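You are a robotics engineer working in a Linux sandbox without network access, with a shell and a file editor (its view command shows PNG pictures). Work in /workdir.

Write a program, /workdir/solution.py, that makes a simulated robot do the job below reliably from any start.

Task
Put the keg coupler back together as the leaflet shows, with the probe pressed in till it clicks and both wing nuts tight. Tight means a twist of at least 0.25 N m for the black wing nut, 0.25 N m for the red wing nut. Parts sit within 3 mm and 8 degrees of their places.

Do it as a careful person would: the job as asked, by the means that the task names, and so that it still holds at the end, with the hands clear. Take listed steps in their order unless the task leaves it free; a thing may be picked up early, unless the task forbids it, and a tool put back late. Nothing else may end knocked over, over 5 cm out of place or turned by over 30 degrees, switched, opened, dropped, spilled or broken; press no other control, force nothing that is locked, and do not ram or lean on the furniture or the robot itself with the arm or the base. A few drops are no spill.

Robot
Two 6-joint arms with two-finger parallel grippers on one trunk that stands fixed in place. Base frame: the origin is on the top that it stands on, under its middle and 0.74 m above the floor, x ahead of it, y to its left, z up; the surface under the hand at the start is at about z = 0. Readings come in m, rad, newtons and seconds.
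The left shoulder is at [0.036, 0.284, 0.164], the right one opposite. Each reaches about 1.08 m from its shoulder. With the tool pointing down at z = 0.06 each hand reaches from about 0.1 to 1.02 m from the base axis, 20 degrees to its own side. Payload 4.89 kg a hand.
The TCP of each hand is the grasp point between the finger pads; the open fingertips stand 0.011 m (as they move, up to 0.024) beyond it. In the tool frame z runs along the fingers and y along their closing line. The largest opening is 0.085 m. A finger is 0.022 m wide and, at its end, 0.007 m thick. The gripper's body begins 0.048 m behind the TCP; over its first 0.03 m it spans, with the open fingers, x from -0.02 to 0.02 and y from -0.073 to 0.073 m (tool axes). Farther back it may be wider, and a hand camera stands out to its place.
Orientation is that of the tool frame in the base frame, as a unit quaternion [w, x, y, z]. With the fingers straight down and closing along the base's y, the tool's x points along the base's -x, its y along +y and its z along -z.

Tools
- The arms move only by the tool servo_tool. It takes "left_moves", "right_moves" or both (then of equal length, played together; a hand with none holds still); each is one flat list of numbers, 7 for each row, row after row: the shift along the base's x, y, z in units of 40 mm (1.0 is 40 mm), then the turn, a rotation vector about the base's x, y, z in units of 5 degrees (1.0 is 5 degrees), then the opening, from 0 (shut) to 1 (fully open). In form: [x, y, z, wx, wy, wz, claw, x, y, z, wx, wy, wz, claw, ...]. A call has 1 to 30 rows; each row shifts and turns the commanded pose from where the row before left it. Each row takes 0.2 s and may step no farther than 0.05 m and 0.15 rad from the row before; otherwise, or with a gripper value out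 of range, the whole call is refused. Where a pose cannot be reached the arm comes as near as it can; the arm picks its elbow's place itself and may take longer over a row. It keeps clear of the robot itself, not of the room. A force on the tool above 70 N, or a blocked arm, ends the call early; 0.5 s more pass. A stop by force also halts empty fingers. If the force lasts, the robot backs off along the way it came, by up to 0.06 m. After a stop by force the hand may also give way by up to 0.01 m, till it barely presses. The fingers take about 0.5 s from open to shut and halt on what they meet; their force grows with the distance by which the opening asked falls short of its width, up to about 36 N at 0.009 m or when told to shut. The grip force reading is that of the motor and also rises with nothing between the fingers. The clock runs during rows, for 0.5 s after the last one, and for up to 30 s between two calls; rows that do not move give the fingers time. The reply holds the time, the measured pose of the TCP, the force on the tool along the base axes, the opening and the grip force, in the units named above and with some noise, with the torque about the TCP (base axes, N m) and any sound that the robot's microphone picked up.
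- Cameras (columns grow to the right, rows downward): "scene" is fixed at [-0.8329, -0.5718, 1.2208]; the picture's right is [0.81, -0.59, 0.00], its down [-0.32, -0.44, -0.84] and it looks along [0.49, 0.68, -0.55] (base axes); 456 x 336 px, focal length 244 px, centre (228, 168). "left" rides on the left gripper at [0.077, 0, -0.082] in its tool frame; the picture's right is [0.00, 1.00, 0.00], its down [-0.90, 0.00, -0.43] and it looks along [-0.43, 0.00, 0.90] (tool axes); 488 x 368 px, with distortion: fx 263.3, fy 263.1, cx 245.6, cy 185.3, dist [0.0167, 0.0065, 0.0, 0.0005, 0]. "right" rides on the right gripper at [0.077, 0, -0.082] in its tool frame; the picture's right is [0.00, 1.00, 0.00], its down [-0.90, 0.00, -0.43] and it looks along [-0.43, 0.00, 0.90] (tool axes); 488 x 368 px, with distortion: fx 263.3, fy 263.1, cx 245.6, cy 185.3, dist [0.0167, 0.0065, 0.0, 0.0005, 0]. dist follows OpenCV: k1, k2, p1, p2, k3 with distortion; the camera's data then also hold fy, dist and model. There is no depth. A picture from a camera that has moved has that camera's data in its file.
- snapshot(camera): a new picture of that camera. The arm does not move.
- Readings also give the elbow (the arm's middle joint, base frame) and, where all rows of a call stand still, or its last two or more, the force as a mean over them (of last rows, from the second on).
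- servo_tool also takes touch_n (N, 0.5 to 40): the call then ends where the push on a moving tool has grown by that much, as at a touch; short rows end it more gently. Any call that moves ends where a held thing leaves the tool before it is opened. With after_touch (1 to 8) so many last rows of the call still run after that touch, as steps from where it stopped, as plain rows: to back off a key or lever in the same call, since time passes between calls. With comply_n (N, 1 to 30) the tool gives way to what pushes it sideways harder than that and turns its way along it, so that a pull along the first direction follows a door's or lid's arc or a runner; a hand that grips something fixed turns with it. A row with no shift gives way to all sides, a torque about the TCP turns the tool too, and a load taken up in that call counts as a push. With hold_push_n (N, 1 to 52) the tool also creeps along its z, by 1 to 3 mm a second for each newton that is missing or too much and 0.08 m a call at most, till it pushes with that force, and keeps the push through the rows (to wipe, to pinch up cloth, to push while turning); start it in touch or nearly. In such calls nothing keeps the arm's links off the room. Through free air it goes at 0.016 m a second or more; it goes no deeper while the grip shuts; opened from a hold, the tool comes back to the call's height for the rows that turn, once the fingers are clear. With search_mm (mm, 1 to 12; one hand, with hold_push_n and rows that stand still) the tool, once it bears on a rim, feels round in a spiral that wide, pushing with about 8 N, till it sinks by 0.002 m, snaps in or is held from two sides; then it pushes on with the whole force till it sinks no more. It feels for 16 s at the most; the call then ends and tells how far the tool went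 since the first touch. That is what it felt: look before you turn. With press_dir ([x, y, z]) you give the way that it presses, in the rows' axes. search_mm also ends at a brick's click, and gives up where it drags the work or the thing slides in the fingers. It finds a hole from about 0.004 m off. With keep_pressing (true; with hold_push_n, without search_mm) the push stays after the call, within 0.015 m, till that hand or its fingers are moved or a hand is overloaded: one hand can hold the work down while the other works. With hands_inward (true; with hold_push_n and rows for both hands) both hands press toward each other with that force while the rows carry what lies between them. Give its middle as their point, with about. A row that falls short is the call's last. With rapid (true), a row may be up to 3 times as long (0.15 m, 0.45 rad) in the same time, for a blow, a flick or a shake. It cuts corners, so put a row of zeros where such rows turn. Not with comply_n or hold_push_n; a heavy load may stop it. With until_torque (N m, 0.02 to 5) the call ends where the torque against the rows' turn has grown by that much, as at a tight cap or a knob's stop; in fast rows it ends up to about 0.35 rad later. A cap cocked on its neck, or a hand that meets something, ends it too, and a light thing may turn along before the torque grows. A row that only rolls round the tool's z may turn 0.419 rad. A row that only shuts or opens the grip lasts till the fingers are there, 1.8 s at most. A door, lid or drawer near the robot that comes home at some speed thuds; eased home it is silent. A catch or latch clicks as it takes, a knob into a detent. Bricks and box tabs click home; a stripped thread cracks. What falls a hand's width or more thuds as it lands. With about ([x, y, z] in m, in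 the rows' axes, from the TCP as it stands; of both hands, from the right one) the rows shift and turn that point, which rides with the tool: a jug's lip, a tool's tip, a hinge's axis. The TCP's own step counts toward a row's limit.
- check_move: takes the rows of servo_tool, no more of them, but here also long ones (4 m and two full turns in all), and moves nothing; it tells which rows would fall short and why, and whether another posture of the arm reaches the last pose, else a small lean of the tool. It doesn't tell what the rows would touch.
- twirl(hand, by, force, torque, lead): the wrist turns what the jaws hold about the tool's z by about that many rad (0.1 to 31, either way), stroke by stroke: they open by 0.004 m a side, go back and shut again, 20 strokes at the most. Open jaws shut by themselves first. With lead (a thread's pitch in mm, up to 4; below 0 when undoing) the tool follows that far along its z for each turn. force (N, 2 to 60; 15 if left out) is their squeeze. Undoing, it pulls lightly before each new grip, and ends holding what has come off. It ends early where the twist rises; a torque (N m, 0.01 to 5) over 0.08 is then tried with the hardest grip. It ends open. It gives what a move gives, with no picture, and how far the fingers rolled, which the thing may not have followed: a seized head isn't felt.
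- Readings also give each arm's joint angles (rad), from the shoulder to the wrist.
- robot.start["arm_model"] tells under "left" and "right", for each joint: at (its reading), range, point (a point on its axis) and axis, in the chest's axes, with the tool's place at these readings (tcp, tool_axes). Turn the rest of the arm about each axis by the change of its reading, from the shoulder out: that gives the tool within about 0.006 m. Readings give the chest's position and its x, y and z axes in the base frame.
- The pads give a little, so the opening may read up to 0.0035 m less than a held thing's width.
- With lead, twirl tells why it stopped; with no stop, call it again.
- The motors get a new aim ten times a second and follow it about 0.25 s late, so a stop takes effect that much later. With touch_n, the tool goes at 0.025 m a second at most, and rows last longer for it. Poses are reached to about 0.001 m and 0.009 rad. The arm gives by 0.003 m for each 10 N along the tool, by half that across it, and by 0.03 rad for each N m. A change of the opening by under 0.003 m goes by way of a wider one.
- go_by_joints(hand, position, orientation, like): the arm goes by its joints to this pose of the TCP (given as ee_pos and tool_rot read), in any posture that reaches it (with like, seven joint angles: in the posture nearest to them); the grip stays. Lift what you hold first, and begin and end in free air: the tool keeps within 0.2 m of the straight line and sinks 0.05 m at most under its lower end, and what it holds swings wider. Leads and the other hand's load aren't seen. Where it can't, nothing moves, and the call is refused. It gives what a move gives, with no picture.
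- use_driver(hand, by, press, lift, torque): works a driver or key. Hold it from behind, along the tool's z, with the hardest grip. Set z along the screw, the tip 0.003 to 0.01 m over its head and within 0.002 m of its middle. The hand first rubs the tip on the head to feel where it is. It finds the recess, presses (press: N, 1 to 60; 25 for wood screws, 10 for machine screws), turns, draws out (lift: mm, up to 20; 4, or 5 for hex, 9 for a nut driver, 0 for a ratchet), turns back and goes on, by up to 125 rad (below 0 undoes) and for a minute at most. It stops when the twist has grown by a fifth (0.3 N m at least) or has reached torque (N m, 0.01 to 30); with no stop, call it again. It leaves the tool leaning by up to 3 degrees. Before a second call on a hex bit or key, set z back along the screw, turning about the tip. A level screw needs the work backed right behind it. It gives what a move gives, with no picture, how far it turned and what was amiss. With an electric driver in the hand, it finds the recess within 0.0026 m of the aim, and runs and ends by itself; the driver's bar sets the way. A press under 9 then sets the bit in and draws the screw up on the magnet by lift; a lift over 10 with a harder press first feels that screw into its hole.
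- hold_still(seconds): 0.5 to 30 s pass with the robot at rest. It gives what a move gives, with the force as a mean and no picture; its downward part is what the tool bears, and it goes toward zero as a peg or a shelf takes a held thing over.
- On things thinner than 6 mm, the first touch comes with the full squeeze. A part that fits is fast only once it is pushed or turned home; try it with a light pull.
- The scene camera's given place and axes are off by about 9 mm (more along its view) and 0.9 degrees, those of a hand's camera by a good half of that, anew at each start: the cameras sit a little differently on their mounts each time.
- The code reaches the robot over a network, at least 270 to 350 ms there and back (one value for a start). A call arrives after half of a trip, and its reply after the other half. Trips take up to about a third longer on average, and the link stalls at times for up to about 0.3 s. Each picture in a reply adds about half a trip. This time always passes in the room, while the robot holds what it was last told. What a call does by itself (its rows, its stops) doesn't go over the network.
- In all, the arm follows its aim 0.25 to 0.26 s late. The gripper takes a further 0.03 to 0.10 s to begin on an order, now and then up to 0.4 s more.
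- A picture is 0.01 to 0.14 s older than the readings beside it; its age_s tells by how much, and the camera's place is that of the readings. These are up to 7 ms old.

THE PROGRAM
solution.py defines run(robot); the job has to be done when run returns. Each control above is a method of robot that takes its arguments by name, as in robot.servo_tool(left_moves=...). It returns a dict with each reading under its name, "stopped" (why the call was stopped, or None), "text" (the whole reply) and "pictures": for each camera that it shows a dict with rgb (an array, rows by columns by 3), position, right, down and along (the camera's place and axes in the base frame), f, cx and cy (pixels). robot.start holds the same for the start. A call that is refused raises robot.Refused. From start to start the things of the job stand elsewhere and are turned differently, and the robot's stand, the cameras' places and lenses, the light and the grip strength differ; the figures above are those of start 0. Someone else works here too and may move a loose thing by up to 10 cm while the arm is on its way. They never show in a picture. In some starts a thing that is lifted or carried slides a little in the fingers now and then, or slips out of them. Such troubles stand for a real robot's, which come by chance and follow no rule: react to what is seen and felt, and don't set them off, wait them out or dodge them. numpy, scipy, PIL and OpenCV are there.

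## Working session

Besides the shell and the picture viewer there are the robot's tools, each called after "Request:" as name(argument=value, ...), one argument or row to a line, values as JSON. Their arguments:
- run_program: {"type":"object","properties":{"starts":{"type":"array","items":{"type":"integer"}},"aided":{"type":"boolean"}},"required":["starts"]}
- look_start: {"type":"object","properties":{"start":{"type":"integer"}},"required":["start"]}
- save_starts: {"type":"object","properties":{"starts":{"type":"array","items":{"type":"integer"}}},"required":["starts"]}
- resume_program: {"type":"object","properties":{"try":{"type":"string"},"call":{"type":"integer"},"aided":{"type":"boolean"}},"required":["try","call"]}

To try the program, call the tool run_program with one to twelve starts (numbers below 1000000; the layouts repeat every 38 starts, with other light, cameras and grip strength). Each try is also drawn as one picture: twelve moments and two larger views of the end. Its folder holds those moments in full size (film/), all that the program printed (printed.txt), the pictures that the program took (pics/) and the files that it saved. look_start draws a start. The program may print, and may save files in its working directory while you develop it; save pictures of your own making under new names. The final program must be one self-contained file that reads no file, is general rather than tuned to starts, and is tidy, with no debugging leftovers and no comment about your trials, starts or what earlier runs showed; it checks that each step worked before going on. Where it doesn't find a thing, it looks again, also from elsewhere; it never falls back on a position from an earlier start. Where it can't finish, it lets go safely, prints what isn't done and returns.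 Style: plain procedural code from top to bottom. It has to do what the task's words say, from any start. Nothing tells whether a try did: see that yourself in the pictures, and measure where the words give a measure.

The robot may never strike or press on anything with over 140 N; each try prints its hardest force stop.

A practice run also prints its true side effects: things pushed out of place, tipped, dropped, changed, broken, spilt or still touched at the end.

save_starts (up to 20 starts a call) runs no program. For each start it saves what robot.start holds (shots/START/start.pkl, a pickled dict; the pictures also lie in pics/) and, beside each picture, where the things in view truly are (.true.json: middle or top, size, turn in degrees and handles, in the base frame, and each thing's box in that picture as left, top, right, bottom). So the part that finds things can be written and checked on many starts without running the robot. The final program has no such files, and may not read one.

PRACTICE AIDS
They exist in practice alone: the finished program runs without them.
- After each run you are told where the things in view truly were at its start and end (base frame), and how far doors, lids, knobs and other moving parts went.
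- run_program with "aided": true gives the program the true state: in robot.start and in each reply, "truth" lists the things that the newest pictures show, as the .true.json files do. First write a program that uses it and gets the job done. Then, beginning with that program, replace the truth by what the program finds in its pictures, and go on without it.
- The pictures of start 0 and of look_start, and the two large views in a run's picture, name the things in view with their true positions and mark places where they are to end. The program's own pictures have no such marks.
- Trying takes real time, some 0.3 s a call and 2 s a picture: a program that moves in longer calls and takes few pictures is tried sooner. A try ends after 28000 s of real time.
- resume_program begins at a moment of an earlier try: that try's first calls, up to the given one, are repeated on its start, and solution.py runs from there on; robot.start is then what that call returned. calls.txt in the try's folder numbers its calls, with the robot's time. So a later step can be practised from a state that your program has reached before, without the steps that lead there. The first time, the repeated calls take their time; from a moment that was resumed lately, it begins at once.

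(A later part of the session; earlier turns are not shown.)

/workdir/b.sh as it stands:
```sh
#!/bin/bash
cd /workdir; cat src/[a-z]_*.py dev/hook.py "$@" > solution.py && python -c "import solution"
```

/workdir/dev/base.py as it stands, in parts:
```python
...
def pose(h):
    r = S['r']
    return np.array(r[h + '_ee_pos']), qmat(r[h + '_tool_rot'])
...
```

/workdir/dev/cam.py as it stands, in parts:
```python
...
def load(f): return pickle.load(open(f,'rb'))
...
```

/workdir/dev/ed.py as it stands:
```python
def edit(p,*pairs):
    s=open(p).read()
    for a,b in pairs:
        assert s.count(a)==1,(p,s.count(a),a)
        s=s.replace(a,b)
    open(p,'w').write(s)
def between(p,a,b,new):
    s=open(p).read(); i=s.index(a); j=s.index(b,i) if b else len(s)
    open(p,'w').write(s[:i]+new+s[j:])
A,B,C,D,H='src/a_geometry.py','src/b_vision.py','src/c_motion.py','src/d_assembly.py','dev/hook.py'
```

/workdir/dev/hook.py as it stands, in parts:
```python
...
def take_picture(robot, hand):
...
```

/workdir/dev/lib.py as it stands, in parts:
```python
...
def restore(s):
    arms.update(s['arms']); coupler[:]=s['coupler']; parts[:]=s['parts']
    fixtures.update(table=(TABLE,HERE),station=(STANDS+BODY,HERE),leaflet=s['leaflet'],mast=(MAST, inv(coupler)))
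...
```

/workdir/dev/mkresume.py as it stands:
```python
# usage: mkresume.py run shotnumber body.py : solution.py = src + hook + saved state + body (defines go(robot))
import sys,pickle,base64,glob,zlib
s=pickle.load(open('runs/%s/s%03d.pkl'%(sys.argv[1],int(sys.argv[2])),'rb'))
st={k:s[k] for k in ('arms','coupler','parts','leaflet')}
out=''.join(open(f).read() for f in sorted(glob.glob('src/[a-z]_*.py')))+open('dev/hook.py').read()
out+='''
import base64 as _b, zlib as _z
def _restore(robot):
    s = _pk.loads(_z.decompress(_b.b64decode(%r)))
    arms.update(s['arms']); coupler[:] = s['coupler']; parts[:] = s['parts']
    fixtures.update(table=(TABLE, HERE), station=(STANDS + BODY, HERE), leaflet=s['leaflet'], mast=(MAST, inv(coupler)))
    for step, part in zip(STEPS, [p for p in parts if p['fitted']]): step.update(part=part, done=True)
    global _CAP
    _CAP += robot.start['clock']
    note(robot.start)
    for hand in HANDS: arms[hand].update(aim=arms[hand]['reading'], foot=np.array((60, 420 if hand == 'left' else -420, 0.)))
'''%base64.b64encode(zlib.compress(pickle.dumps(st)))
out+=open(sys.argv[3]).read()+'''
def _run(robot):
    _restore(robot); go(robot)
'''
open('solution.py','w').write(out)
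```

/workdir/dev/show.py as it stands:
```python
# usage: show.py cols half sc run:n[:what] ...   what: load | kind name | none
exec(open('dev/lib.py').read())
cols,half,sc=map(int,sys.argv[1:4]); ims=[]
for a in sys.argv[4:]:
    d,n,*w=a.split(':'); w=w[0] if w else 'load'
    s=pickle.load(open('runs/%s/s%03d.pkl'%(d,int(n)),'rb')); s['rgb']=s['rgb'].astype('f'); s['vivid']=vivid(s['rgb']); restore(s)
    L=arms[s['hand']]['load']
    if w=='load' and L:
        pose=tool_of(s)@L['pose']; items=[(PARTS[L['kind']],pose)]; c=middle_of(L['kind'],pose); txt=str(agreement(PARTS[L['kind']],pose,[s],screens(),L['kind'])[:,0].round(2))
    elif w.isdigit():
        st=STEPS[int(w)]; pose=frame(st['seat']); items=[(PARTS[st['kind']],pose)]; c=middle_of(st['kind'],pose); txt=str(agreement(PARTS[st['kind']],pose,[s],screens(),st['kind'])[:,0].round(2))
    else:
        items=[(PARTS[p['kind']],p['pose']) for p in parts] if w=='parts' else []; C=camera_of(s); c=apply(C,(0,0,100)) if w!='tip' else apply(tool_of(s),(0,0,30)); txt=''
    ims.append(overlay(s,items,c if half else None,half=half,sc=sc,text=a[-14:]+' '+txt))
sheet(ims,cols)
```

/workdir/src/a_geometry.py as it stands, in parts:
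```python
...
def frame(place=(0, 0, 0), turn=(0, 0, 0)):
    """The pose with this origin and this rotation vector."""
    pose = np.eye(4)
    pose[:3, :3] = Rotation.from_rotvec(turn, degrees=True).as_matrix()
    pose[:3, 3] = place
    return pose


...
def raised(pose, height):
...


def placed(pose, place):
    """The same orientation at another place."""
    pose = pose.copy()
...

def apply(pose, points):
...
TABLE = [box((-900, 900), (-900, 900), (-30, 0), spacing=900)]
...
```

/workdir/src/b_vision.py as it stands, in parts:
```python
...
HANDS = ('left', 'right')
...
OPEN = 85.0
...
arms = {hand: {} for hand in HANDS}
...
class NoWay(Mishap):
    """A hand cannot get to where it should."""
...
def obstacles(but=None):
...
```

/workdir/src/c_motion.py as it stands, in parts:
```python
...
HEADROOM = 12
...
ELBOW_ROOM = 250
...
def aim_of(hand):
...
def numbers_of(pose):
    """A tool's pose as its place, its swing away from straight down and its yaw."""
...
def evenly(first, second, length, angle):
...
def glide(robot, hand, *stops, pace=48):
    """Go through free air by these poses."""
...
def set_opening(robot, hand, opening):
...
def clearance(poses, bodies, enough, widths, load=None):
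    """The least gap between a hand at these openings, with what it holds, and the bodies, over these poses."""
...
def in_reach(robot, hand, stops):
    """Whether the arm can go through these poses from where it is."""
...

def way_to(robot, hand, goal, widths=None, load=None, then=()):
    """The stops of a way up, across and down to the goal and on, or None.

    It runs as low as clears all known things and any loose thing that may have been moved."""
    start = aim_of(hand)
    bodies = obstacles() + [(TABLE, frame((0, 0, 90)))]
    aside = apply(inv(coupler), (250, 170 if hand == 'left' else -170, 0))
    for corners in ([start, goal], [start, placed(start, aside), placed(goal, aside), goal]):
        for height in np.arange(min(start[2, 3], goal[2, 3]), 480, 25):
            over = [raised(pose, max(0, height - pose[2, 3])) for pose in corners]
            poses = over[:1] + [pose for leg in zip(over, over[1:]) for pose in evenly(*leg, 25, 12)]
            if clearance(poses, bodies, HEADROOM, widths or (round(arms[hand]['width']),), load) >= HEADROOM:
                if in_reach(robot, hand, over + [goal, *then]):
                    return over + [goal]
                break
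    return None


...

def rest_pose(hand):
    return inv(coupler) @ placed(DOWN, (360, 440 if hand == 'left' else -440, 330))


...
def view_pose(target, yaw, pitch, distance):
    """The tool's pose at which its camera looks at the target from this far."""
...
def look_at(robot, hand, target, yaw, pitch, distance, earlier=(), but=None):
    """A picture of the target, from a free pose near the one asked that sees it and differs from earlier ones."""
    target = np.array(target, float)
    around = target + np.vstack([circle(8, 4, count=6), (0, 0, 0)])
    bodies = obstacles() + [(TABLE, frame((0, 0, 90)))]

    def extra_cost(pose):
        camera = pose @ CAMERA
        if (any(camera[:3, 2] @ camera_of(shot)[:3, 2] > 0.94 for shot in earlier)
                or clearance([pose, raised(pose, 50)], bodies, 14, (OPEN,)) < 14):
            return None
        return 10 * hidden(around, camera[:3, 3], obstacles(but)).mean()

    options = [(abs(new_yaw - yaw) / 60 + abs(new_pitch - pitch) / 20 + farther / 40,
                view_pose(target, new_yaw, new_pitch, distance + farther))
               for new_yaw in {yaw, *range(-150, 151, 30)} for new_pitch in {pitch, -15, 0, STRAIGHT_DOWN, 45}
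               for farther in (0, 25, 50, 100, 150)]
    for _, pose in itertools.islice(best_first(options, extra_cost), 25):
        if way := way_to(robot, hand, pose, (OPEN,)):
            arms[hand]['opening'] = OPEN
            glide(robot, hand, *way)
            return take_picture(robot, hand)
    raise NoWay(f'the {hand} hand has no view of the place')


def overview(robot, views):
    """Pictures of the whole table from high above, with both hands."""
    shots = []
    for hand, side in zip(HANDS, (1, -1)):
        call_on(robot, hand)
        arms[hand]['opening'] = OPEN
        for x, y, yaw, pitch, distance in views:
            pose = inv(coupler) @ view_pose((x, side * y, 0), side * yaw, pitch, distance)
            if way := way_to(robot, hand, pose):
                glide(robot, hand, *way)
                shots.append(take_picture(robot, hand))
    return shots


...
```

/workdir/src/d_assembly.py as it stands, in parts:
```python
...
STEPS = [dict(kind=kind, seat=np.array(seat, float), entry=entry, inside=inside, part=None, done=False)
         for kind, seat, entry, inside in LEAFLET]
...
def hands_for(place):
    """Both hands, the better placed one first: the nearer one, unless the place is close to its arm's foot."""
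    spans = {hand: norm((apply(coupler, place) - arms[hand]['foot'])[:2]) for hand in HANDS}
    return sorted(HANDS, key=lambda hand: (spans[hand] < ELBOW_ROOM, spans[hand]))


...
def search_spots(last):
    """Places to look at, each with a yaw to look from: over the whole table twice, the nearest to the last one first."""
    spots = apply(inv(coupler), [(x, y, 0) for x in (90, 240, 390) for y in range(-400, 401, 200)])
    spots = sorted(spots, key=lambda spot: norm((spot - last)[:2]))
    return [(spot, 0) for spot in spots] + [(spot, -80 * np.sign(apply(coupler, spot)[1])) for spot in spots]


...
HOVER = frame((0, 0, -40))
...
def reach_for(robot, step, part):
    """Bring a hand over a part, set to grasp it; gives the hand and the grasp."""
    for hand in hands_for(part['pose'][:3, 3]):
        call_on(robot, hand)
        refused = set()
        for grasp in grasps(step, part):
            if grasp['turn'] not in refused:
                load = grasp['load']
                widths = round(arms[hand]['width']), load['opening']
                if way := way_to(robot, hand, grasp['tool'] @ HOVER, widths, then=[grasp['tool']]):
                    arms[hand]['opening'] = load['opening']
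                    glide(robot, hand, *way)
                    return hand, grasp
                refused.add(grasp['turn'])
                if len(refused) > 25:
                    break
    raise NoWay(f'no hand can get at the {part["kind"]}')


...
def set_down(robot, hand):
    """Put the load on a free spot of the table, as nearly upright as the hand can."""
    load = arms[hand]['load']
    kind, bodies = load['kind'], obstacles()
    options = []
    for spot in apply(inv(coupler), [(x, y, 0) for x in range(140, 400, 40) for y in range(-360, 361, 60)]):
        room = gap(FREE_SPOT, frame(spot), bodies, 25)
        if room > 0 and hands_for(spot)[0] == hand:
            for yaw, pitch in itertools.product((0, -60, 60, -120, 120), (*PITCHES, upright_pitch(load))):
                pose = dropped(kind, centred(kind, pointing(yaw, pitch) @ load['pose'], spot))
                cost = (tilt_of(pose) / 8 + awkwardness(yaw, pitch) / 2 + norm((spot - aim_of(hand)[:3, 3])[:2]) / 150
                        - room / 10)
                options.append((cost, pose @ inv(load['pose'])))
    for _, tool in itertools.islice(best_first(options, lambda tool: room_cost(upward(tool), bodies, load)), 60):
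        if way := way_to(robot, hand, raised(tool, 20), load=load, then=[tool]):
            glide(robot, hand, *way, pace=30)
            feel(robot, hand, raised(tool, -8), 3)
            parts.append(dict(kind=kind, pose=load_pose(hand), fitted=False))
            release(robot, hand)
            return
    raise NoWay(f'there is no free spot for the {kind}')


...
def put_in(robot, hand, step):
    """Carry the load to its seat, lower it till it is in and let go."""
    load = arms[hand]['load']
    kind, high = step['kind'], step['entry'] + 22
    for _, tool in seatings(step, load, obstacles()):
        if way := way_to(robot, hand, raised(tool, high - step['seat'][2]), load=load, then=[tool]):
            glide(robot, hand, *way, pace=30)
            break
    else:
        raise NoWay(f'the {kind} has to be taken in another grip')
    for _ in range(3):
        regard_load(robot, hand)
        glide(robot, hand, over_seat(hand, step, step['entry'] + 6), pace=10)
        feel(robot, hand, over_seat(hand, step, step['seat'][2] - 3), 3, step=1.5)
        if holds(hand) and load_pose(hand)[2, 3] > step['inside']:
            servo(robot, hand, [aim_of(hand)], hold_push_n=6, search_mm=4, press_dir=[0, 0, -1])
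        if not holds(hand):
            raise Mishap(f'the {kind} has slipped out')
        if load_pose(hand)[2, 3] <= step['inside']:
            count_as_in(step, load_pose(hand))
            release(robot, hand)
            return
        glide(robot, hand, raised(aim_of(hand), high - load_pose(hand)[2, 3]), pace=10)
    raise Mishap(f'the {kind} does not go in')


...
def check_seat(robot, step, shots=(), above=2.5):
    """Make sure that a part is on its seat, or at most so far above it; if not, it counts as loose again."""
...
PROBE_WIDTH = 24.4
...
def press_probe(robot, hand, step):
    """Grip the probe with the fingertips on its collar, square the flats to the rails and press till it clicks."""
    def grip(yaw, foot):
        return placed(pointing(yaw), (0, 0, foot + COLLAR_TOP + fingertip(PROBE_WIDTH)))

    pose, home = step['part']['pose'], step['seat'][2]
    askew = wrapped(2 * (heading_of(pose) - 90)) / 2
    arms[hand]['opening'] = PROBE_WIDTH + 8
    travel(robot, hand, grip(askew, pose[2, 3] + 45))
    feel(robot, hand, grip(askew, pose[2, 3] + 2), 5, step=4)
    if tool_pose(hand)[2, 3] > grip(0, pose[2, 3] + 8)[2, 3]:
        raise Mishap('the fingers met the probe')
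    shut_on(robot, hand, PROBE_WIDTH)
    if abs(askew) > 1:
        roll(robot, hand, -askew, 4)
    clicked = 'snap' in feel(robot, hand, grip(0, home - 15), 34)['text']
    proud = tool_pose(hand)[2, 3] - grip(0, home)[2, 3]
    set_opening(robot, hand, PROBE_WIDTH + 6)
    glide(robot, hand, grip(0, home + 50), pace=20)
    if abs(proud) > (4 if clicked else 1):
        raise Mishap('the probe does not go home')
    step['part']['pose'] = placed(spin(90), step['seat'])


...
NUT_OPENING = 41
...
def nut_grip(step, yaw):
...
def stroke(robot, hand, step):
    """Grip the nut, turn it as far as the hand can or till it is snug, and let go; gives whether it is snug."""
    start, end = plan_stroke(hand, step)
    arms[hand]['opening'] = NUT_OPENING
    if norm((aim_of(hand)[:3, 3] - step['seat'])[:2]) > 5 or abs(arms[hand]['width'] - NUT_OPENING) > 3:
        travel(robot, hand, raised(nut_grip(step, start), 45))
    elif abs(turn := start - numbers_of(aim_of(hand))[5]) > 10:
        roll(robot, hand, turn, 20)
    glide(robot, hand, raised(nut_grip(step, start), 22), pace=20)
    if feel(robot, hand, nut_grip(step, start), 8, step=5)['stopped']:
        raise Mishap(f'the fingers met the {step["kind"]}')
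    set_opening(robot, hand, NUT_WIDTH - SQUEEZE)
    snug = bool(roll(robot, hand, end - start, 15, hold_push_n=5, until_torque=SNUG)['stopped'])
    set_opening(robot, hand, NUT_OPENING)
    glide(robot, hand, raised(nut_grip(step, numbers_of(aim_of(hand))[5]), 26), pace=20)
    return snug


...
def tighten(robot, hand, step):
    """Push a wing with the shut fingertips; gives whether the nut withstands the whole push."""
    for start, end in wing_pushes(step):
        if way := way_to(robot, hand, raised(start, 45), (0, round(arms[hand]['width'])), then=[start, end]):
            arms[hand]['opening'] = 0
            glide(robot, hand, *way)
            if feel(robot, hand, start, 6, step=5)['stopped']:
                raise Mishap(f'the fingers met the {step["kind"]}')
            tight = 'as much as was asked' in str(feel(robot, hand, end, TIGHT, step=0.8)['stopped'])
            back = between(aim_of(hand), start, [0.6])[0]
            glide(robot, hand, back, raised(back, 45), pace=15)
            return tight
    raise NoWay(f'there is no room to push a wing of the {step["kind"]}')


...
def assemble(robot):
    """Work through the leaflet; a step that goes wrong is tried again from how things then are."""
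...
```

```bash
cd /workdir && cat > dev/t26.py <<'EOF'
exec(open('dev/lib.py').read())
for d in ('026_start1','026_start4'):
    s=pickle.load(open(sorted(glob.glob('runs/%s/s???.pkl'%d))[-1],'rb')); restore(s)
    hand='right'; a=arms[hand]['aim']; print(d,s['hand'],s['by'][:3],a[:3,3].round(),numbers_of(aim_of(hand))[3:].round(),'span',norm((apply(a,(0,0,-242))-arms[hand]['foot'])[:2]).round())
    print([round(float(clearance([raised(aim_of(hand),h)],obstacles(),50,(85,)))) for h in range(0,300,50)])
    class R:
        Refused=KeyError
        def check_move(self,**k): print('check_move'); return dict(text='every row is in reach')
    print(bool(way_to(R(),hand,rest_pose(hand))))
    print(open('runs/%s/calls.txt'%d).read().split('\n')[-60:-48])
EOF
python dev/t26.py; grep -m2 -B2 "no way" runs/026_start1/log.txt runs/026_start4/log.txt | cut -c1-200
```

```text
026_start1 right ['look_at', 'look_round', 'locate'] [186. 431. 211.] [  0.   0. -30.] span 860.0
[50, 50, 50, 50, 50, 50]
check_move
True
['1250 1268.1 s check_move', '1251 1268.4 s check_move', '1252 1268.8 s check_move', '1253 1269.2 s check_move', '1254 1269.5 s check_move', '1255 1269.8 s check_move', '1256 1270.2 s check_move', '1257 1270.5 s check_move', '1258 1270.9 s check_move', '1259 1271.2 s check_move', '1260 1271.6 s check_move', '1261 1272.0 s check_move']
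026_start4 right ['look_at', 'look_round', 'locate'] [186. 431. 211.] [  0.  -0. -30.] span 860.0
[50, 50, 50, 50, 50, 50]
check_move
True
['1195 1277.5 s check_move', '1196 1278.0 s check_move', '1197 1278.5 s check_move', '1198 1279.0 s check_move', '1199 1279.4 s check_move', '1200 1279.8 s check_move', '1201 1280.3 s check_move', '1202 1280.7 s check_move', '1203 1281.2 s check_move', '1204 1281.6 s check_move', '1205 1282.2 s check_move', '1206 1282.6 s check_move']
runs/026_start1/log.txt- 571 seen_on_seat s55 NOT 0.20 foot 117.0 mid [  0.   0. 129.] T0 Y131 err [  2.3   0.3 -28. ] true T2 Y-54
runs/026_start1/log.txt- 571 MISHAP in check_seat : the black nut is not on its seat s55
runs/026_start1/log.txt:1052 MISHAP in travel : no way is free for the right hand s97
runs/026_start1/log.txt:1052 MISHAP in travel : no way is free for the right hand s97
--
runs/026_start4/log.txt- 608 seen_on_seat s55 NOT 0.22 foot 127.0 mid [  0.   0. 139.] T0 Y84 err [ 185.2 -104.8  118. ] true T82 Y-147
runs/026_start4/log.txt- 608 MISHAP in check_seat : the black nut is not on its seat s55
runs/026_start4/log.txt: 995 MISHAP in travel : no way is free for the right hand s86
runs/026_start4/log.txt: 995 MISHAP in travel : no way is free for the right hand s86
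```

```bash
cd /workdir && python - <<'EOF'
exec(open('dev/ed.py').read())
between(C,"def way_to","def rest_pose",
'''def way_to(robot, hand, goal, opening, then):
    """The stops of a way up, across and down to the goal, from which the hand can go on by these poses, or None.

    It runs as low as clears all known things and any loose thing that may have been moved."""
    start, arm = aim_of(hand), arms[hand]
    widths = (round(arm['width']),) if arm['load'] else (round(arm['width']), opening)
    bodies = obstacles() + [(TABLE, frame((0, 0, 90)))]
    detours = apply(inv(coupler), [(250, 170 if hand == 'left' else -170, 0), (330, 0, 330)])
    for corners in [[start, goal]] + [[start, placed(start, detour), placed(goal, detour), goal] for detour in detours]:
        for height in np.arange(min(start[2, 3], goal[2, 3]), 480, 25):
            over = [raised(pose, max(0, height - pose[2, 3])) for pose in corners]
            poses = over[:1] + [pose for leg in zip(over, over[1:]) for pose in evenly(*leg, 25, 12)]
            if clearance(poses, bodies, HEADROOM, widths, arm['load']) >= HEADROOM:
                if in_reach(robot, hand, over + [goal, *then]):
                    return over + [goal]
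                break
    return None


def try_travel(robot, hand, goal, opening=None, then=()):
    """Take the hand to a pose if a way is free; it changes to the new opening only once it is up and clear."""
    arm = arms[hand]
    opening = arm['opening'] if opening is None else opening
    way = way_to(robot, hand, goal, opening, then)
    if way and opening != arm['opening']:
        glide(robot, hand, way[0])
        set_opening(robot, hand, opening)
    if way:
        glide(robot, hand, *way, pace=30 if arm['load'] else 48)
    return bool(way)


def travel(robot, hand, goal, opening=None):
    if not try_travel(robot, hand, goal, opening):
        raise NoWay(f'no way is free for the {hand} hand')


''')
edit(C,("""        if way := way_to(robot, hand, pose, (OPEN,)):
            arms[hand]['opening'] = OPEN
            glide(robot, hand, *way)
""","""        if try_travel(robot, hand, pose, OPEN):
"""),
("""        arms[hand]['opening'] = OPEN
        for x, y, yaw""","""        for x, y, yaw"""),
("""            pose = inv(coupler) @ view_pose((x, side * y, 0), side * yaw, pitch, distance)
            if way := way_to(robot, hand, pose):
                glide(robot, hand, *way)
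""","""            if try_travel(robot, hand, inv(coupler) @ view_pose((x, side * y, 0), side * yaw, pitch, distance), OPEN):
"""))
edit(D,("""                load = grasp['load']
                widths = round(arms[hand]['width']), load['opening']
                if way := way_to(robot, hand, grasp['tool'] @ HOVER, widths, then=[grasp['tool']]):
                    arms[hand]['opening'] = load['opening']
                    glide(robot, hand, *way)
""","""                if try_travel(robot, hand, grasp['tool'] @ HOVER, grasp['load']['opening'], then=[grasp['tool']]):
"""),
("""        if way := way_to(robot, hand, raised(tool, 20), load=load, then=[tool]):
            glide(robot, hand, *way, pace=30)
""","""        if try_travel(robot, hand, raised(tool, 20), then=[tool]):
"""),
("""        if way := way_to(robot, hand, raised(tool, high - step['seat'][2]), load=load, then=[tool]):
            glide(robot, hand, *way, pace=30)
""","""        if try_travel(robot, hand, raised(tool, high - step['seat'][2]), then=[tool]):
"""),
("""    arms[hand]['opening'] = PROBE_WIDTH + 8
    travel(robot, hand, grip(askew, pose[2, 3] + 45))""","""    travel(robot, hand, grip(askew, pose[2, 3] + 45), PROBE_WIDTH + 8)"""),
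("""    arms[hand]['opening'] = NUT_OPENING
    if norm((aim_of(hand)[:3, 3] - step['seat'])[:2]) > 5 or abs(arms[hand]['width'] - NUT_OPENING) > 3:
        travel(robot, hand, raised(nut_grip(step, start), 45))""","""    if norm((aim_of(hand)[:3, 3] - step['seat'])[:2]) > 5 or arms[hand]['opening'] != NUT_OPENING:
        travel(robot, hand, raised(nut_grip(step, start), 45), NUT_OPENING)"""),
("""        if way := way_to(robot, hand, raised(start, 45), (0, round(arms[hand]['width'])), then=[start, end]):
            arms[hand]['opening'] = 0
            glide(robot, hand, *way)
""","""        if try_travel(robot, hand, raised(start, 45), 0, then=[start, end]):
"""),
('''    """Both hands, the better placed one first: the nearer one, unless the place is close to its arm's foot."""''',
 '''    """The hands that can work at a place, the better one first: the nearer, unless the place is close to its foot."""'''),
("return sorted(HANDS, key=lambda hand: (spans[hand] < ELBOW_ROOM, spans[hand]))",
 "return sorted((hand for hand in HANDS if spans[hand] < 720), key=lambda hand: (spans[hand] < ELBOW_ROOM, spans[hand]))"),
("if room > 0 and hands_for(spot)[0] == hand:","if room > 0 and hands_for(spot)[:1] == [hand]:"),
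("[(x, y, 0) for x in (90, 240, 390) for y in range(-400, 401, 200)])","[(x, y, 0) for x in (90, 240, 390) for y in range(-400, 401, 200) if x > 90 or abs(y) < 400])"))
EOF
grep -n "way_to\|\['opening'\] =" src/*.py; ./b.sh
awk '$2>565 && $2<575' runs/026_start2/calls.txt | tr '\n' '|'; cat > dev/r2.py <<'EOF'
def go(robot):
    STEPS[4]['done']=False; STEPS[4]['hand']='right'
    hand='right'
    check_seat(robot, STEPS[4], [take_picture(robot, hand)], 10)
    print(tighten(robot, hand, STEPS[4]))
    check_seat(robot, STEPS[4]); STEPS[4]['done']=True
    assemble(robot)
    for hand in HANDS: travel(robot, hand, rest_pose(hand))
EOF
python dev/mkresume.py 026_start2 45 dev/r2.py
```

```text
src/c_motion.py:115:    arms[hand]['opening'] = float(np.clip(opening, 0, OPEN))
src/c_motion.py:146:def way_to(robot, hand, goal, opening, then):
src/c_motion.py:169:    way = way_to(robot, hand, goal, opening, then)
351 566.2 s servo_tool|352 567.8 s servo_tool|353 570.0 s servo_tool|354 571.3 s hold_still|355 571.6 s snapshot|356 573.0 s check_move|
```

Request:
resume_program(
  try="026_start2",
  call=353,
  aided=true,
)

```text
start 2: the program ran to its end; ended at 1298 s after 378 calls; force stops 0; side effects: none; picture: runs/027_start2/film.png
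truly, at the start (base frame, m): brass tailpiece middle [0.379, -0.41, 0.018], turned -21.0 degrees; coupler probe middle [0.354, -0.237, 0.04], turned 28.0 degrees; red wing nut middle [0.433, -0.045, 0.012], turned -167.0 degrees; leaflet middle [0.603, -0.074, 0.133], turned -87.0 degrees
truly, at the end (base frame, m): brass tailpiece middle [0.315, -0.058, 0.145], turned -23.0 degrees; brass tailpiece middle [0.315, 0.012, 0.101], turned -165.0 degrees; coupler probe middle [0.315, -0.06, 0.086], turned 87.0 degrees; black wing nut middle [0.315, -0.059, 0.129], turned -25.0 degrees; red wing nut middle [0.315, 0.012, 0.085], turned 123.0 degrees
True
the valve is no longer where it was
the valve has to be taken in another grip
the left hand stopped: stopped in row 17 (left hand): the held thing left the tool; the commanded pose is now the measured one
the tailpiece is not on its seat
the tailpiece has to be taken in another grip
```

```bash
cd /workdir; cut -c1-170 runs/027_start2/log.txt | grep -v "regard_load\|reach_for" | awk '/seen_on_seat/ && /ok/ {printf "[%s %s] ", $5,$7; next} {print}'
```

```text
[0.52 117.0]  589 servo [23]  asked tcp [-33.   -0.4 149.9] F[-2. -4.  1.] T-0.04 w0.0 []
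 591 tighten yaw -16 tight 1
[0.56 117.0]  618 locate valve s4 0.77 mid [-193.2  -15.9   10.5] T0 Y0 err [-0.1  0.2 -0.5] true T0 Y-98 known 8 real 605
 628 MISHAP in pick_up : the valve is no longer where it was s5
 654 locate valve s9 0.60 mid [-194.1  -78.4    6.8] T74 Y-130 err [-0.   0.7 -0.2] true T70 Y-48 known 8 real 634
 679 pick_up w19.9 g40 held [-17.1   0.   24.6]
 679 MISHAP in put_in : the valve has to be taken in another grip s10
 689 servo [3]  asked foot [-171.3 -119.7    0.9] F[-0. -0.  1.] T-0.02 w19.9 []
 693 set_down mid [-175.1 -119.7   10.7] T21 Y-180 err [ 19.1 -40.6   3.7] true T70 Y-48
 707 locate valve s12 0.66 mid [-182.1 -116.6    8. ] T75 Y163 err [0.1 0.5 1. ] true T70 Y-99 known 8 real 677
 729 pick_up w19.4 g43 held [-19.4   0.   30. ]
 742 servo [3]  asked foot [ 1.  72.  75.4] F[ 1. -0. -0.] T0.01 w19.4 []
[0.64 65.5]  762 locate tailpiece s17 0.68 mid [-108.2  242.1   18.5] T0 Y0 err [-0.4  0.2  0.5] true T0 Y-50 known 8 real 735
 783 pick_up w10.5 g42 held [ 0.6  0.  40.2]
 788 servo [] the held thing left the tool foot [  0.3  71.8 111.1] F[-0.  0.  0.] T0.00 w0.3 ['heard: thud']
 788 MISHAP in put_in : the left hand stopped: stopped in row 17 (left hand): the held thing left the tool; the commanded pose is now the measured one s18
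 800 seen_on_seat s20 NOT 0.20 foot 83.0 mid [  0.   72.  101.5] T0 Y-0 err [  0.1  70.2 -43.5] true T1 Y-23
 813 seen_on_seat s22 NOT 0.33 foot 83.0 mid [  0.   72.  101.5] T0 Y0 err [  0.1  70.2 -43.5] true T1 Y-23
 813 MISHAP in check_seat : the tailpiece is not on its seat s22
 841 locate tailpiece s26 0.53 mid [  1.3 193.2  27.2] T101 Y-87 err [ 0.2  0.4 -0.8] true T101 Y-129 known 8 real 821
 867 pick_up w10.3 g41 held [-21.8  -0.   23.1]
 867 MISHAP in put_in : the tailpiece has to be taken in another grip s27
 878 servo [3]  asked foot [ 76.2 239.9   3.1] F[ 0. -1.  2.] T-0.01 w10.3 []
 882 set_down mid [ 65.9 240.   18.5] T34 Y179 err [64.8 47.2 -9.5] true T101 Y-129
 896 locate tailpiece s29 0.73 mid [ 69.  239.9  17.8] T23 Y-180 err [-0.1  0.2 -0.2] true T23 Y-164 known 8 real 882
 918 pick_up w10.5 g43 held [-3.  -0.  40.1]
 929 servo [3]  asked foot [-0.6 72.6 83. ] F[0. 0. 0.] T-0.01 w10.5 []
[0.62 83.0]  952 locate red nut s34 0.73 mid [117.7  15.   12. ] T0 Y13 err [-0.3  0.3  0. ] true T0 Y-167 known 8 real 946
 976 pick_up w34.3 g40 held [-0.3 -0.  28.4]
 993 servo [3]  asked foot [ 0.3 71.3 75.4] F[ 0. -1.  0.] T0.03 w33.5 []
[0.64 76.9] 1026 stroke 153..27 ended 27 snug 0
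[0.69 76.8] 1042 stroke 57..27 ended 27 snug 0
[0.64 76.7] 1062 stroke 153..27 ended 27 snug 0
[0.62 76.2] 1080 stroke 78..27 ended 27 snug 0
[0.62 75.5] 1099 stroke 153..27 ended 27 snug 0
[0.64 74.6] 1116 stroke 78..27 ended 27 snug 0
[0.63 73.8] 1136 stroke 153..27 ended 27 snug 0
[0.63 74.0] 1153 stroke 81..27 ended 27 snug 0
[0.63 73.6] 1172 stroke 153..27 ended 27 snug 0
[0.63 73.0] 1189 stroke 81..27 ended 27 snug 0
[0.63 73.0] 1208 stroke 153..27 ended 27 snug 0
[0.64 73.0] 1225 stroke 81..27 ended 27 snug 0
[0.64 73.0] 1238 servo [5, 0.18] the torque grew by the amount asked tcp [  0.2  71.7 102.1] F[-1. -2.  3.] T-0.16 w32.9 []
1242 stroke 153..27 ended 111 snug 1
[0.60 73.0] 1265 servo [23]  asked tcp [-30.3  89.5 105.4] F[ 1. -0.  1.] T-0.02 w0.0 []
1268 tighten yaw -52 tight 1
[0.69 73.0] 1298 END real 1294 8
```

```bash
cd /workdir && ls runs/027_start2/s*.pkl | tail -2; n=$(ls runs/027_start2/s*.pkl | wc -l); python dev/show.py 2 130 2 027_start2:$((n-1)):none 027_start2:$((n-2)):none; ./b.sh; cp solution.py dev/sol_027.py
```

```text
runs/027_start2/s051.pkl
runs/027_start2/s052.pkl
```

View /workdir/v/a.png

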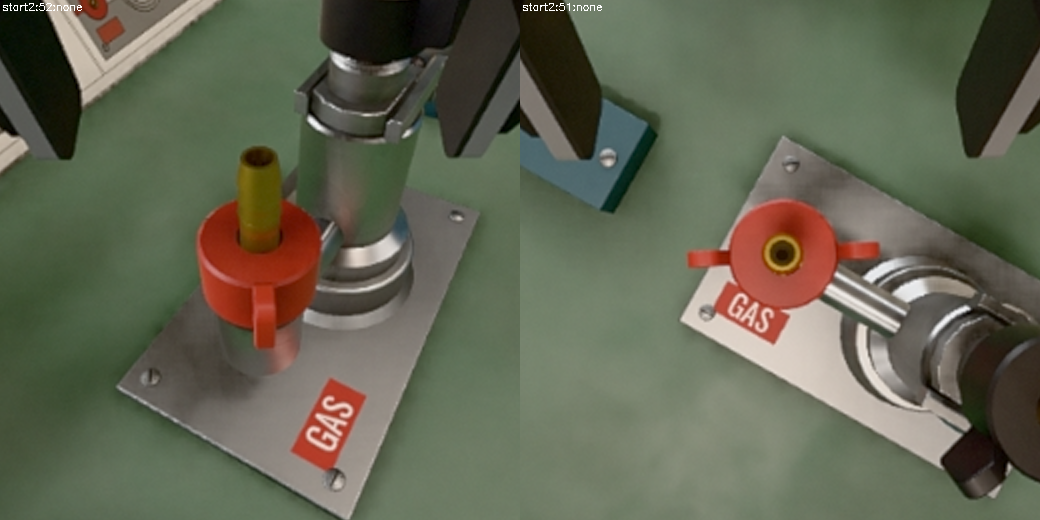

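Request:
run_program(
  starts=[0,1,3,4,5,6,8,9],
  aided=true,
)

```text
start 0: the program ran to its end; ended at 1328 s after 1113 calls; force stops 0; side effects: none; picture: runs/028_start0/film.png
truly, at the start (base frame, m): ball retainer middle [0.381, 0.077, 0.008], turned 91.0 degrees; black wing nut middle [0.443, -0.158, 0.012], turned 160.0 degrees; leaflet middle [0.583, 0.161, 0.133], turned -95.0 degrees
truly, at the end (base frame, m): brass tailpiece middle [0.315, 0.112, 0.101], turned 16.0 degrees; brass tailpiece middle [0.315, 0.042, 0.145], turned -174.0 degrees; coupler probe middle [0.315, 0.04, 0.086], turned 87.0 degrees; black wing nut middle [0.315, 0.041, 0.129], turned 153.0 degrees; red wing nut middle [0.315, 0.112, 0.085], turned -83.0 degrees; leaflet middle [0.583, 0.161, 0.133], turned -95.0 degrees
the fingers met the black nut
the fingers missed the valve
The coupler is back together.

start 1: the program ran to its end; ended at 1082 s after 590 calls; force stops 0; side effects: none; picture: runs/028_start1/film.png
truly, at the start (base frame, m): ball retainer middle [0.412, -0.303, 0.008], turned 118.0 degrees; brass tailpiece middle [0.387, -0.387, 0.018], turned -180.0 degrees; gas check valve middle [0.39, 0.159, 0.011], turned -170.0 degrees; coupler probe middle [0.12, -0.077, 0.04], turned 117.0 degrees; leaflet middle [0.617, -0.046, 0.133], turned -91.0 degrees
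truly, at the end (base frame, m): brass tailpiece middle [0.315, -0.009, 0.145], turned 176.0 degrees; brass tailpiece middle [0.314, 0.063, 0.101], turned 45.0 degrees; coupler probe middle [0.315, -0.01, 0.086], turned 87.0 degrees; black wing nut middle [0.315, -0.009, 0.129], turned -24.0 degrees; red wing nut middle [0.315, 0.062, 0.085], turned 98.0 degrees
the left hand stopped: stopped in row 14 (left hand): the held thing left the tool; the commanded pose is now the measured one
the valve is not on its seat
The coupler is back together.

start 3: the program ran to its end; ended at 1144 s after 675 calls; force stops 0; side effects: none; picture: runs/028_start3/film.png
truly, at the start (base frame, m): red wing nut middle [0.402, 0.052, 0.012], turned -45.0 degrees; leaflet middle [0.582, -0.043, 0.133], turned -97.0 degrees; spirit level middle [0.85, 0.0, 0.046], turned 90.0 degrees
truly, at the end (base frame, m): brass tailpiece middle [0.314, 0.062, 0.101], turned -15.0 degrees; brass tailpiece middle [0.315, -0.008, 0.145], turned -106.0 degrees; coupler probe middle [0.315, -0.01, 0.086], turned -93.0 degrees; black wing nut middle [0.315, -0.009, 0.129], turned 155.0 degrees; red wing nut middle [0.315, 0.062, 0.085], turned -81.0 degrees
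the right hand stopped: stopped in row 16 (right hand): the held thing left the tool; the commanded pose is now the measured one
The coupler is back together.

start 4: the program ran to its end; ended at 1178 s after 672 calls; force stops 0; side effects: none; picture: runs/028_start4/film.png
truly, at the start (base frame, m): leaflet middle [0.526, 0.052, 0.133], turned -93.0 degrees; spirit level middle [0.8, 0.1, 0.046], turned 90.0 degrees
truly, at the end (base frame, m): brass tailpiece middle [0.266, 0.092, 0.145], turned 168.0 degrees; brass tailpiece middle [0.264, 0.163, 0.101], turned -94.0 degrees; coupler probe middle [0.265, 0.09, 0.086], turned -93.0 degrees; black wing nut middle [0.265, 0.091, 0.129], turned -25.0 degrees; red wing nut middle [0.265, 0.162, 0.085], turned 100.0 degrees
The coupler is back together.

start 5: the program ran to its end; ended at 1120 s after 602 calls; force stops 0; side effects: none; picture: runs/028_start5/film.png
truly, at the start (base frame, m): coupler probe middle [0.413, -0.255, 0.04], turned -101.0 degrees; red wing nut middle [0.406, 0.012, 0.012], turned 146.0 degrees; leaflet middle [0.592, 0.02, 0.133], turned -98.0 degrees; spirit level middle [0.85, 0.0, 0.046], turned 90.0 degrees
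truly, at the end (base frame, m): brass tailpiece middle [0.315, -0.009, 0.145], turned 175.0 degrees; brass tailpiece middle [0.315, 0.063, 0.101], turned 165.0 degrees; coupler probe middle [0.315, -0.01, 0.086], turned -93.0 degrees; black wing nut middle [0.315, -0.009, 0.129], turned 156.0 degrees; red wing nut middle [0.315, 0.062, 0.085], turned -168.0 degrees
the right hand stopped: stopped in row 8 (right hand): the held thing left the tool; the commanded pose is now the measured one
the fingers missed the retainer
The coupler is back together.

start 6: the program ran to its end; ended at 1038 s after 567 calls; force stops 0; side effects: none; picture: runs/028_start6/film.png
truly, at the start (base frame, m): black wing nut middle [0.176, 0.039, 0.012], turned 135.0 degrees; red wing nut middle [0.108, -0.059, 0.012], turned -180.0 degrees; leaflet middle [0.508, 0.134, 0.133], turned -97.0 degrees; spirit level middle [0.8, 0.05, 0.046], turned 90.0 degrees
truly, at the end (base frame, m): check ball middle [0.265, 0.041, 0.106], turned -144.0 degrees; ball retainer middle [0.347, -0.119, 0.008], turned -123.0 degrees; brass tailpiece middle [0.172, -0.132, 0.018], turned 51.0 degrees; gas check valve middle [0.116, 0.17, 0.011], turned -156.0 degrees; coupler probe middle [0.265, 0.04, 0.086], turned 90.0 degrees; black wing nut middle [0.176, 0.039, 0.012], turned 135.0 degrees; red wing nut middle [0.108, -0.059, 0.012], turned -180.0 degrees; leaflet middle [0.508, 0.134, 0.133], turned -97.0 degrees
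the retainer has to be taken in another grip
the retainer has to be taken in another grip
the retainer has to be taken in another grip
the retainer has to be taken in another grip
the retainer has to be taken in another grip
the retainer has to be taken in another grip
the retainer has to be taken in another grip
the retainer has to be taken in another grip
the retainer has to be taken in another grip
the retainer has to be taken in another grip
the retainer has to be taken in another grip
the retainer has to be taken in another grip
the retainer has to be taken in another grip
the retainer has to be taken in another grip
the retainer has to be taken in another grip
the retainer has to be taken in another grip
Not done: retainer, tailpiece, black nut, valve, tailpiece, red nut

start 8: the program ran to its end; ended at 1632 s after 851 calls; force stops 0; side effects: none; picture: runs/028_start8/film.png
truly, at the start (base frame, m): leaflet middle [0.517, 0.101, 0.133], turned -93.0 degrees; spirit level middle [0.8, 0.0, 0.046], turned 90.0 degrees
truly, at the end (base frame, m): brass tailpiece middle [0.378, 0.18, 0.008], turned 78.0 degrees; leaflet middle [0.517, 0.101, 0.133], turned -93.0 degrees
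the tailpiece has to be taken in another grip
the tailpiece has to be taken in another grip
the tailpiece has to be taken in another grip
the tailpiece has to be taken in another grip
the tailpiece has to be taken in another grip
the tailpiece has to be taken in another grip
the tailpiece has to be taken in another grip
the tailpiece has to be taken in another grip
the tailpiece has to be taken in another grip
the tailpiece has to be taken in another grip
the tailpiece has to be taken in another grip
the tailpiece has to be taken in another grip
the tailpiece has to be taken in another grip
the tailpiece has to be taken in another grip
the tailpiece has to be taken in another grip
the tailpiece has to be taken in another grip
Not done: tailpiece, red nut

start 9: the program ran to its end; ended at 910 s after 840 calls; force stops 0; side effects: none; picture: runs/028_start9/film.png
truly, at the start (base frame, m): coupler probe middle [0.404, -0.31, 0.04], turned 140.0 degrees; black wing nut middle [0.307, 0.129, 0.012], turned -77.0 degrees; leaflet middle [0.48, 0.083, 0.133], turned -98.0 degrees; spirit level middle [0.75, 0.05, 0.046], turned 90.0 degrees
truly, at the end (base frame, m): brass tailpiece middle [0.276, -0.03, 0.018], turned 8.0 degrees; black wing nut middle [0.307, 0.129, 0.012], turned -77.0 degrees; red wing nut middle [0.137, 0.211, 0.012], turned -9.0 degrees; leaflet middle [0.48, 0.083, 0.133], turned -98.0 degrees
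the ball is nowhere to be seen
Not done: ball, retainer, tailpiece, black nut, valve, tailpiece, red nut
```

```bash
cd /workdir
for s in 6 8; do echo == $s; cut -c1-150 runs/028_start$s/log.txt | grep -B3 -A2 -m3 "another grip" | grep -v "^--\|MISHAP\|servo"; done; echo == 9; cut -c1-150 runs/028_start9/log.txt | tail -4; for s in 0 1 3 5; do echo == $s; grep -B2 -A3 "MISHAP" runs/028_start$s/log.txt | cut -c1-165 | grep -v "^--\|regard_load"; done
```

```text
== 6
 283 locate retainer s26 0.53 mid [ 77.1 -51.6   7.6] T72 Y31 err [ 0.2  0.6 -0.4] true T73 Y-93 known 8 real 347
 293 reach_for right yaw 31 pitch 15 open 33 held [-0.   0.  19.8]
 306 pick_up w19.6 g38 held [10.8 -0.  27.1]
 319 set_down mid [  75.5 -160.3    9.2] T32 Y1 err [  -1.4 -108.1    1.2] true T73 Y-93
 333 locate retainer s29 0.54 mid [  84.5 -159.6    8.8] T71 Y4 err [-0.4  0.6  0.8] true T73 Y-121 known 8 real 398
 341 reach_for right yaw 4 pitch 0 open 33 held [-0.   0.  19.8]
 354 pick_up w19.1 g33 held [12.7 -0.  24.2]
 366 set_down mid [  75.6 -160.     9.6] T46 Y1 err [-9.2  0.2  1.6] true T73 Y-121
 380 locate retainer s32 0.53 mid [  82.4 -158.6    8.4] T71 Y3 err [ 0.6 -0.4  0.4] true T73 Y-122 known 8 real 445
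 389 reach_for right yaw 3 pitch 0 open 33 held [-0.   0.  19.8]
 402 pick_up w19.1 g31 held [12.1 -0.  24.3]
 414 set_down mid [  75.7 -160.2   10.1] T46 Y-1 err [-6.1 -1.9  2.1] true T73 Y-122
== 8
 818 locate tailpiece s76 0.49 mid [ 55.4 230.    7.9] T101 Y177 err [ 0.6  0.3 -0.1] true T101 Y76 known 8 real 867
 829 reach_for left yaw -3 pitch 15 open 22 held [-0. -0. 22.]
 842 pick_up w10.6 g39 held [21.8 -0.  22.9]
 855 set_down mid [ 75.4 189.8  15.6] T61 Y-2 err [ 20.6 -39.9   7.6] true T101 Y76
 871 locate tailpiece s79 0.48 mid [ 84.  190.1   8.3] T101 Y-180 err [0.2 0.4 0.3] true T101 Y79 known 8 real 910
 882 reach_for left yaw 0 pitch 15 open 22 held [ 0.  0. 22.]
 895 pick_up w10.1 g43 held [22.7 -0.  23.5]
 908 set_down mid [115.1 190.9  16.7] T62 Y-2 err [31.3  1.2  8.7] true T101 Y79
 923 locate tailpiece s82 0.53 mid [124.  191.3   7.5] T101 Y-179 err [ 0.2  0.6 -0.5] true T101 Y79 known 8 real 952
 934 reach_for left yaw 1 pitch 0 open 22 held [ 0.  0. 22.]
 947 pick_up w10.6 g42 held [22.7 -0.  18.3]
 960 set_down mid [113.9 190.1  13.4] T76 Y4 err [-9.9 -0.6  5.4] true T101 Y79
== 9
 172 seen_on_seat s18 ok 0.61 foot 73.3 mid [  0.    0.  113.3] T0 Y88 err [ 1.   0.1 -0.7] true T1 Y88
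 194 servo [34]  asked tcp [  1.5  -0.1 124.3] F[1. 2. 2.] T-0.01 w24.3 ['heard: snap']
 903 MISHAP in locate : the ball is nowhere to be seen s91
 910 END real 968 1
== 0
 525 seen_on_seat s41 ok 0.42 foot 119.1 mid [  0.    0.  131.1] T0 Y110 err [ 0.2  0.3 -0.9] true T0 Y62
 534 servo [8]  asked tcp [  0.9   0.  166. ] F[1. 1. 1.] T0.05 w41.2 []
 534 MISHAP in stroke : the fingers met the black nut s41
 552 seen_on_seat s43 ok 0.63 foot 117.0 mid [  0.   0. 129.] T0 Y62 err [ 0.2  0.3 -3. ] true T0 Y62
 577 stroke 72..-165 ended -165 snug 0
 578 seen_on_seat s44 ok 0.56 foot 118.6 mid [  0.    0.  130.6] T0 Y4 err [ 0.2  0.3 -0.4] true T0 Y-176
 734 locate valve s51 0.73 mid [-146.1  217.1   10.5] T0 Y0 err [ 0.9  0.3 -0.5] true T0 Y72 known 8 real 826
 791 reach_for left yaw -15 pitch 15 open 33 held [ 0.  -0.  19.8]
 800 MISHAP in pick_up : the fingers missed the valve s52
 868 locate valve s54 0.72 mid [-146.2  216.7   10.5] T0 Y0 err [ 0.8 -0.1 -0.5] true T0 Y72 known 8 real 1013
 921 reach_for left yaw -30 pitch 15 open 33 held [ 0.   0.  19.8]
 934 pick_up w20.2 g33 held [-5.6 -0.  37.8]
== 1
 609 pick_up w20.4 g22 held [ 0.4  0.  39.3]
 613 servo [] the held thing left the tool foot [  0.4  71.8 114. ] F[-1.  0. -0.] T-0.01 w11.7 ['heard: thud']
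 613 MISHAP in put_in : the left hand stopped: stopped in row 14 (left hand): the held thing left the tool; the commanded pose is now the measured one s51
 624 seen_on_seat s53 NOT 0.00 foot 65.5 mid [ 0. 72. 76.] T0 Y0 err [-35.8 -49.8  65. ] true T0 Y-150
 637 seen_on_seat s55 NOT 0.36 foot 65.5 mid [ 0. 72. 76.] T0 Y0 err [-35.8 -49.8  65. ] true T0 Y-150
 637 MISHAP in check_seat : the valve is not on its seat s55
 661 locate valve s59 0.76 mid [ 36.7 122.1  10.5] T0 Y0 err [ 1.   0.3 -0.5] true T0 Y-150 known 8 real 705
 669 reach_for left yaw 15 pitch 0 open 33 held [ 0.  -0.  19.8]
 682 pick_up w20.1 g21 held [ 0.3  0.  38.8]
== 3
 730 pick_up w10.5 g37 held [-3.4  0.  39. ]
 734 servo [] the held thing left the tool foot [-10.   13.9 190.2] F[2. 0. 0.] T0.02 w0.0 ['heard: thud']
 734 MISHAP in put_in : the right hand stopped: stopped in row 16 (right hand): the held thing left the tool; the commanded pose is now the measured one s55
 769 locate tailpiece s59 0.59 mid [ -28.7 -100.2   18.5] T0 Y0 err [ 0.5 -0.   0.5] true T0 Y-15 known 8 real 828
 777 reach_for right yaw 0 pitch -15 open 22 held [ 0.   0.  17.5]
 790 pick_up w10.5 g39 held [ 4.8  0.  39.4]
== 5
 156 pick_up w24.0 g32 held [-0.4  0.  82.2]
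 158 servo [] the held thing left the tool foot [  95.2 -231.9  114.9] F[ 0. -0.  0.] T0.00 w14.9 []
 158 MISHAP in put_in : the right hand stopped: stopped in row 8 (right hand): the held thing left the tool; the commanded pose is now the measured one s16
 184 locate probe s20 0.79 mid [  98.4 -252.3   40. ] T0 Y58 err [ 0.2 -0.1 -0. ] true T0 Y-121 known 8 real 251
 194 reach_for right yaw -15 pitch 0 open 36 held [ 0.   0.  14.1]
 206 pick_up w23.5 g29 held [-0.1 -0.  81.9]
 331 locate retainer s31 0.77 mid [  51.2 -159.     7.5] T0 Y0 err [ 0.2  0.3 -0.5] true T0 Y121 known 8 real 400
 340 reach_for right yaw 0 pitch 0 open 33 held [-0.   0.  19.8]
 349 MISHAP in pick_up : the fingers missed the retainer s32
 376 locate retainer s36 0.78 mid [ 108.6 -188.4    7.5] T0 Y0 err [-0.5 -0.2 -0.5] true T0 Y120 known 8 real 438
 385 reach_for right yaw 0 pitch 0 open 33 held [ 0.   0.  19.8]
 397 pick_up w20.0 g27 held [-0.1 -0.  33.8]
```

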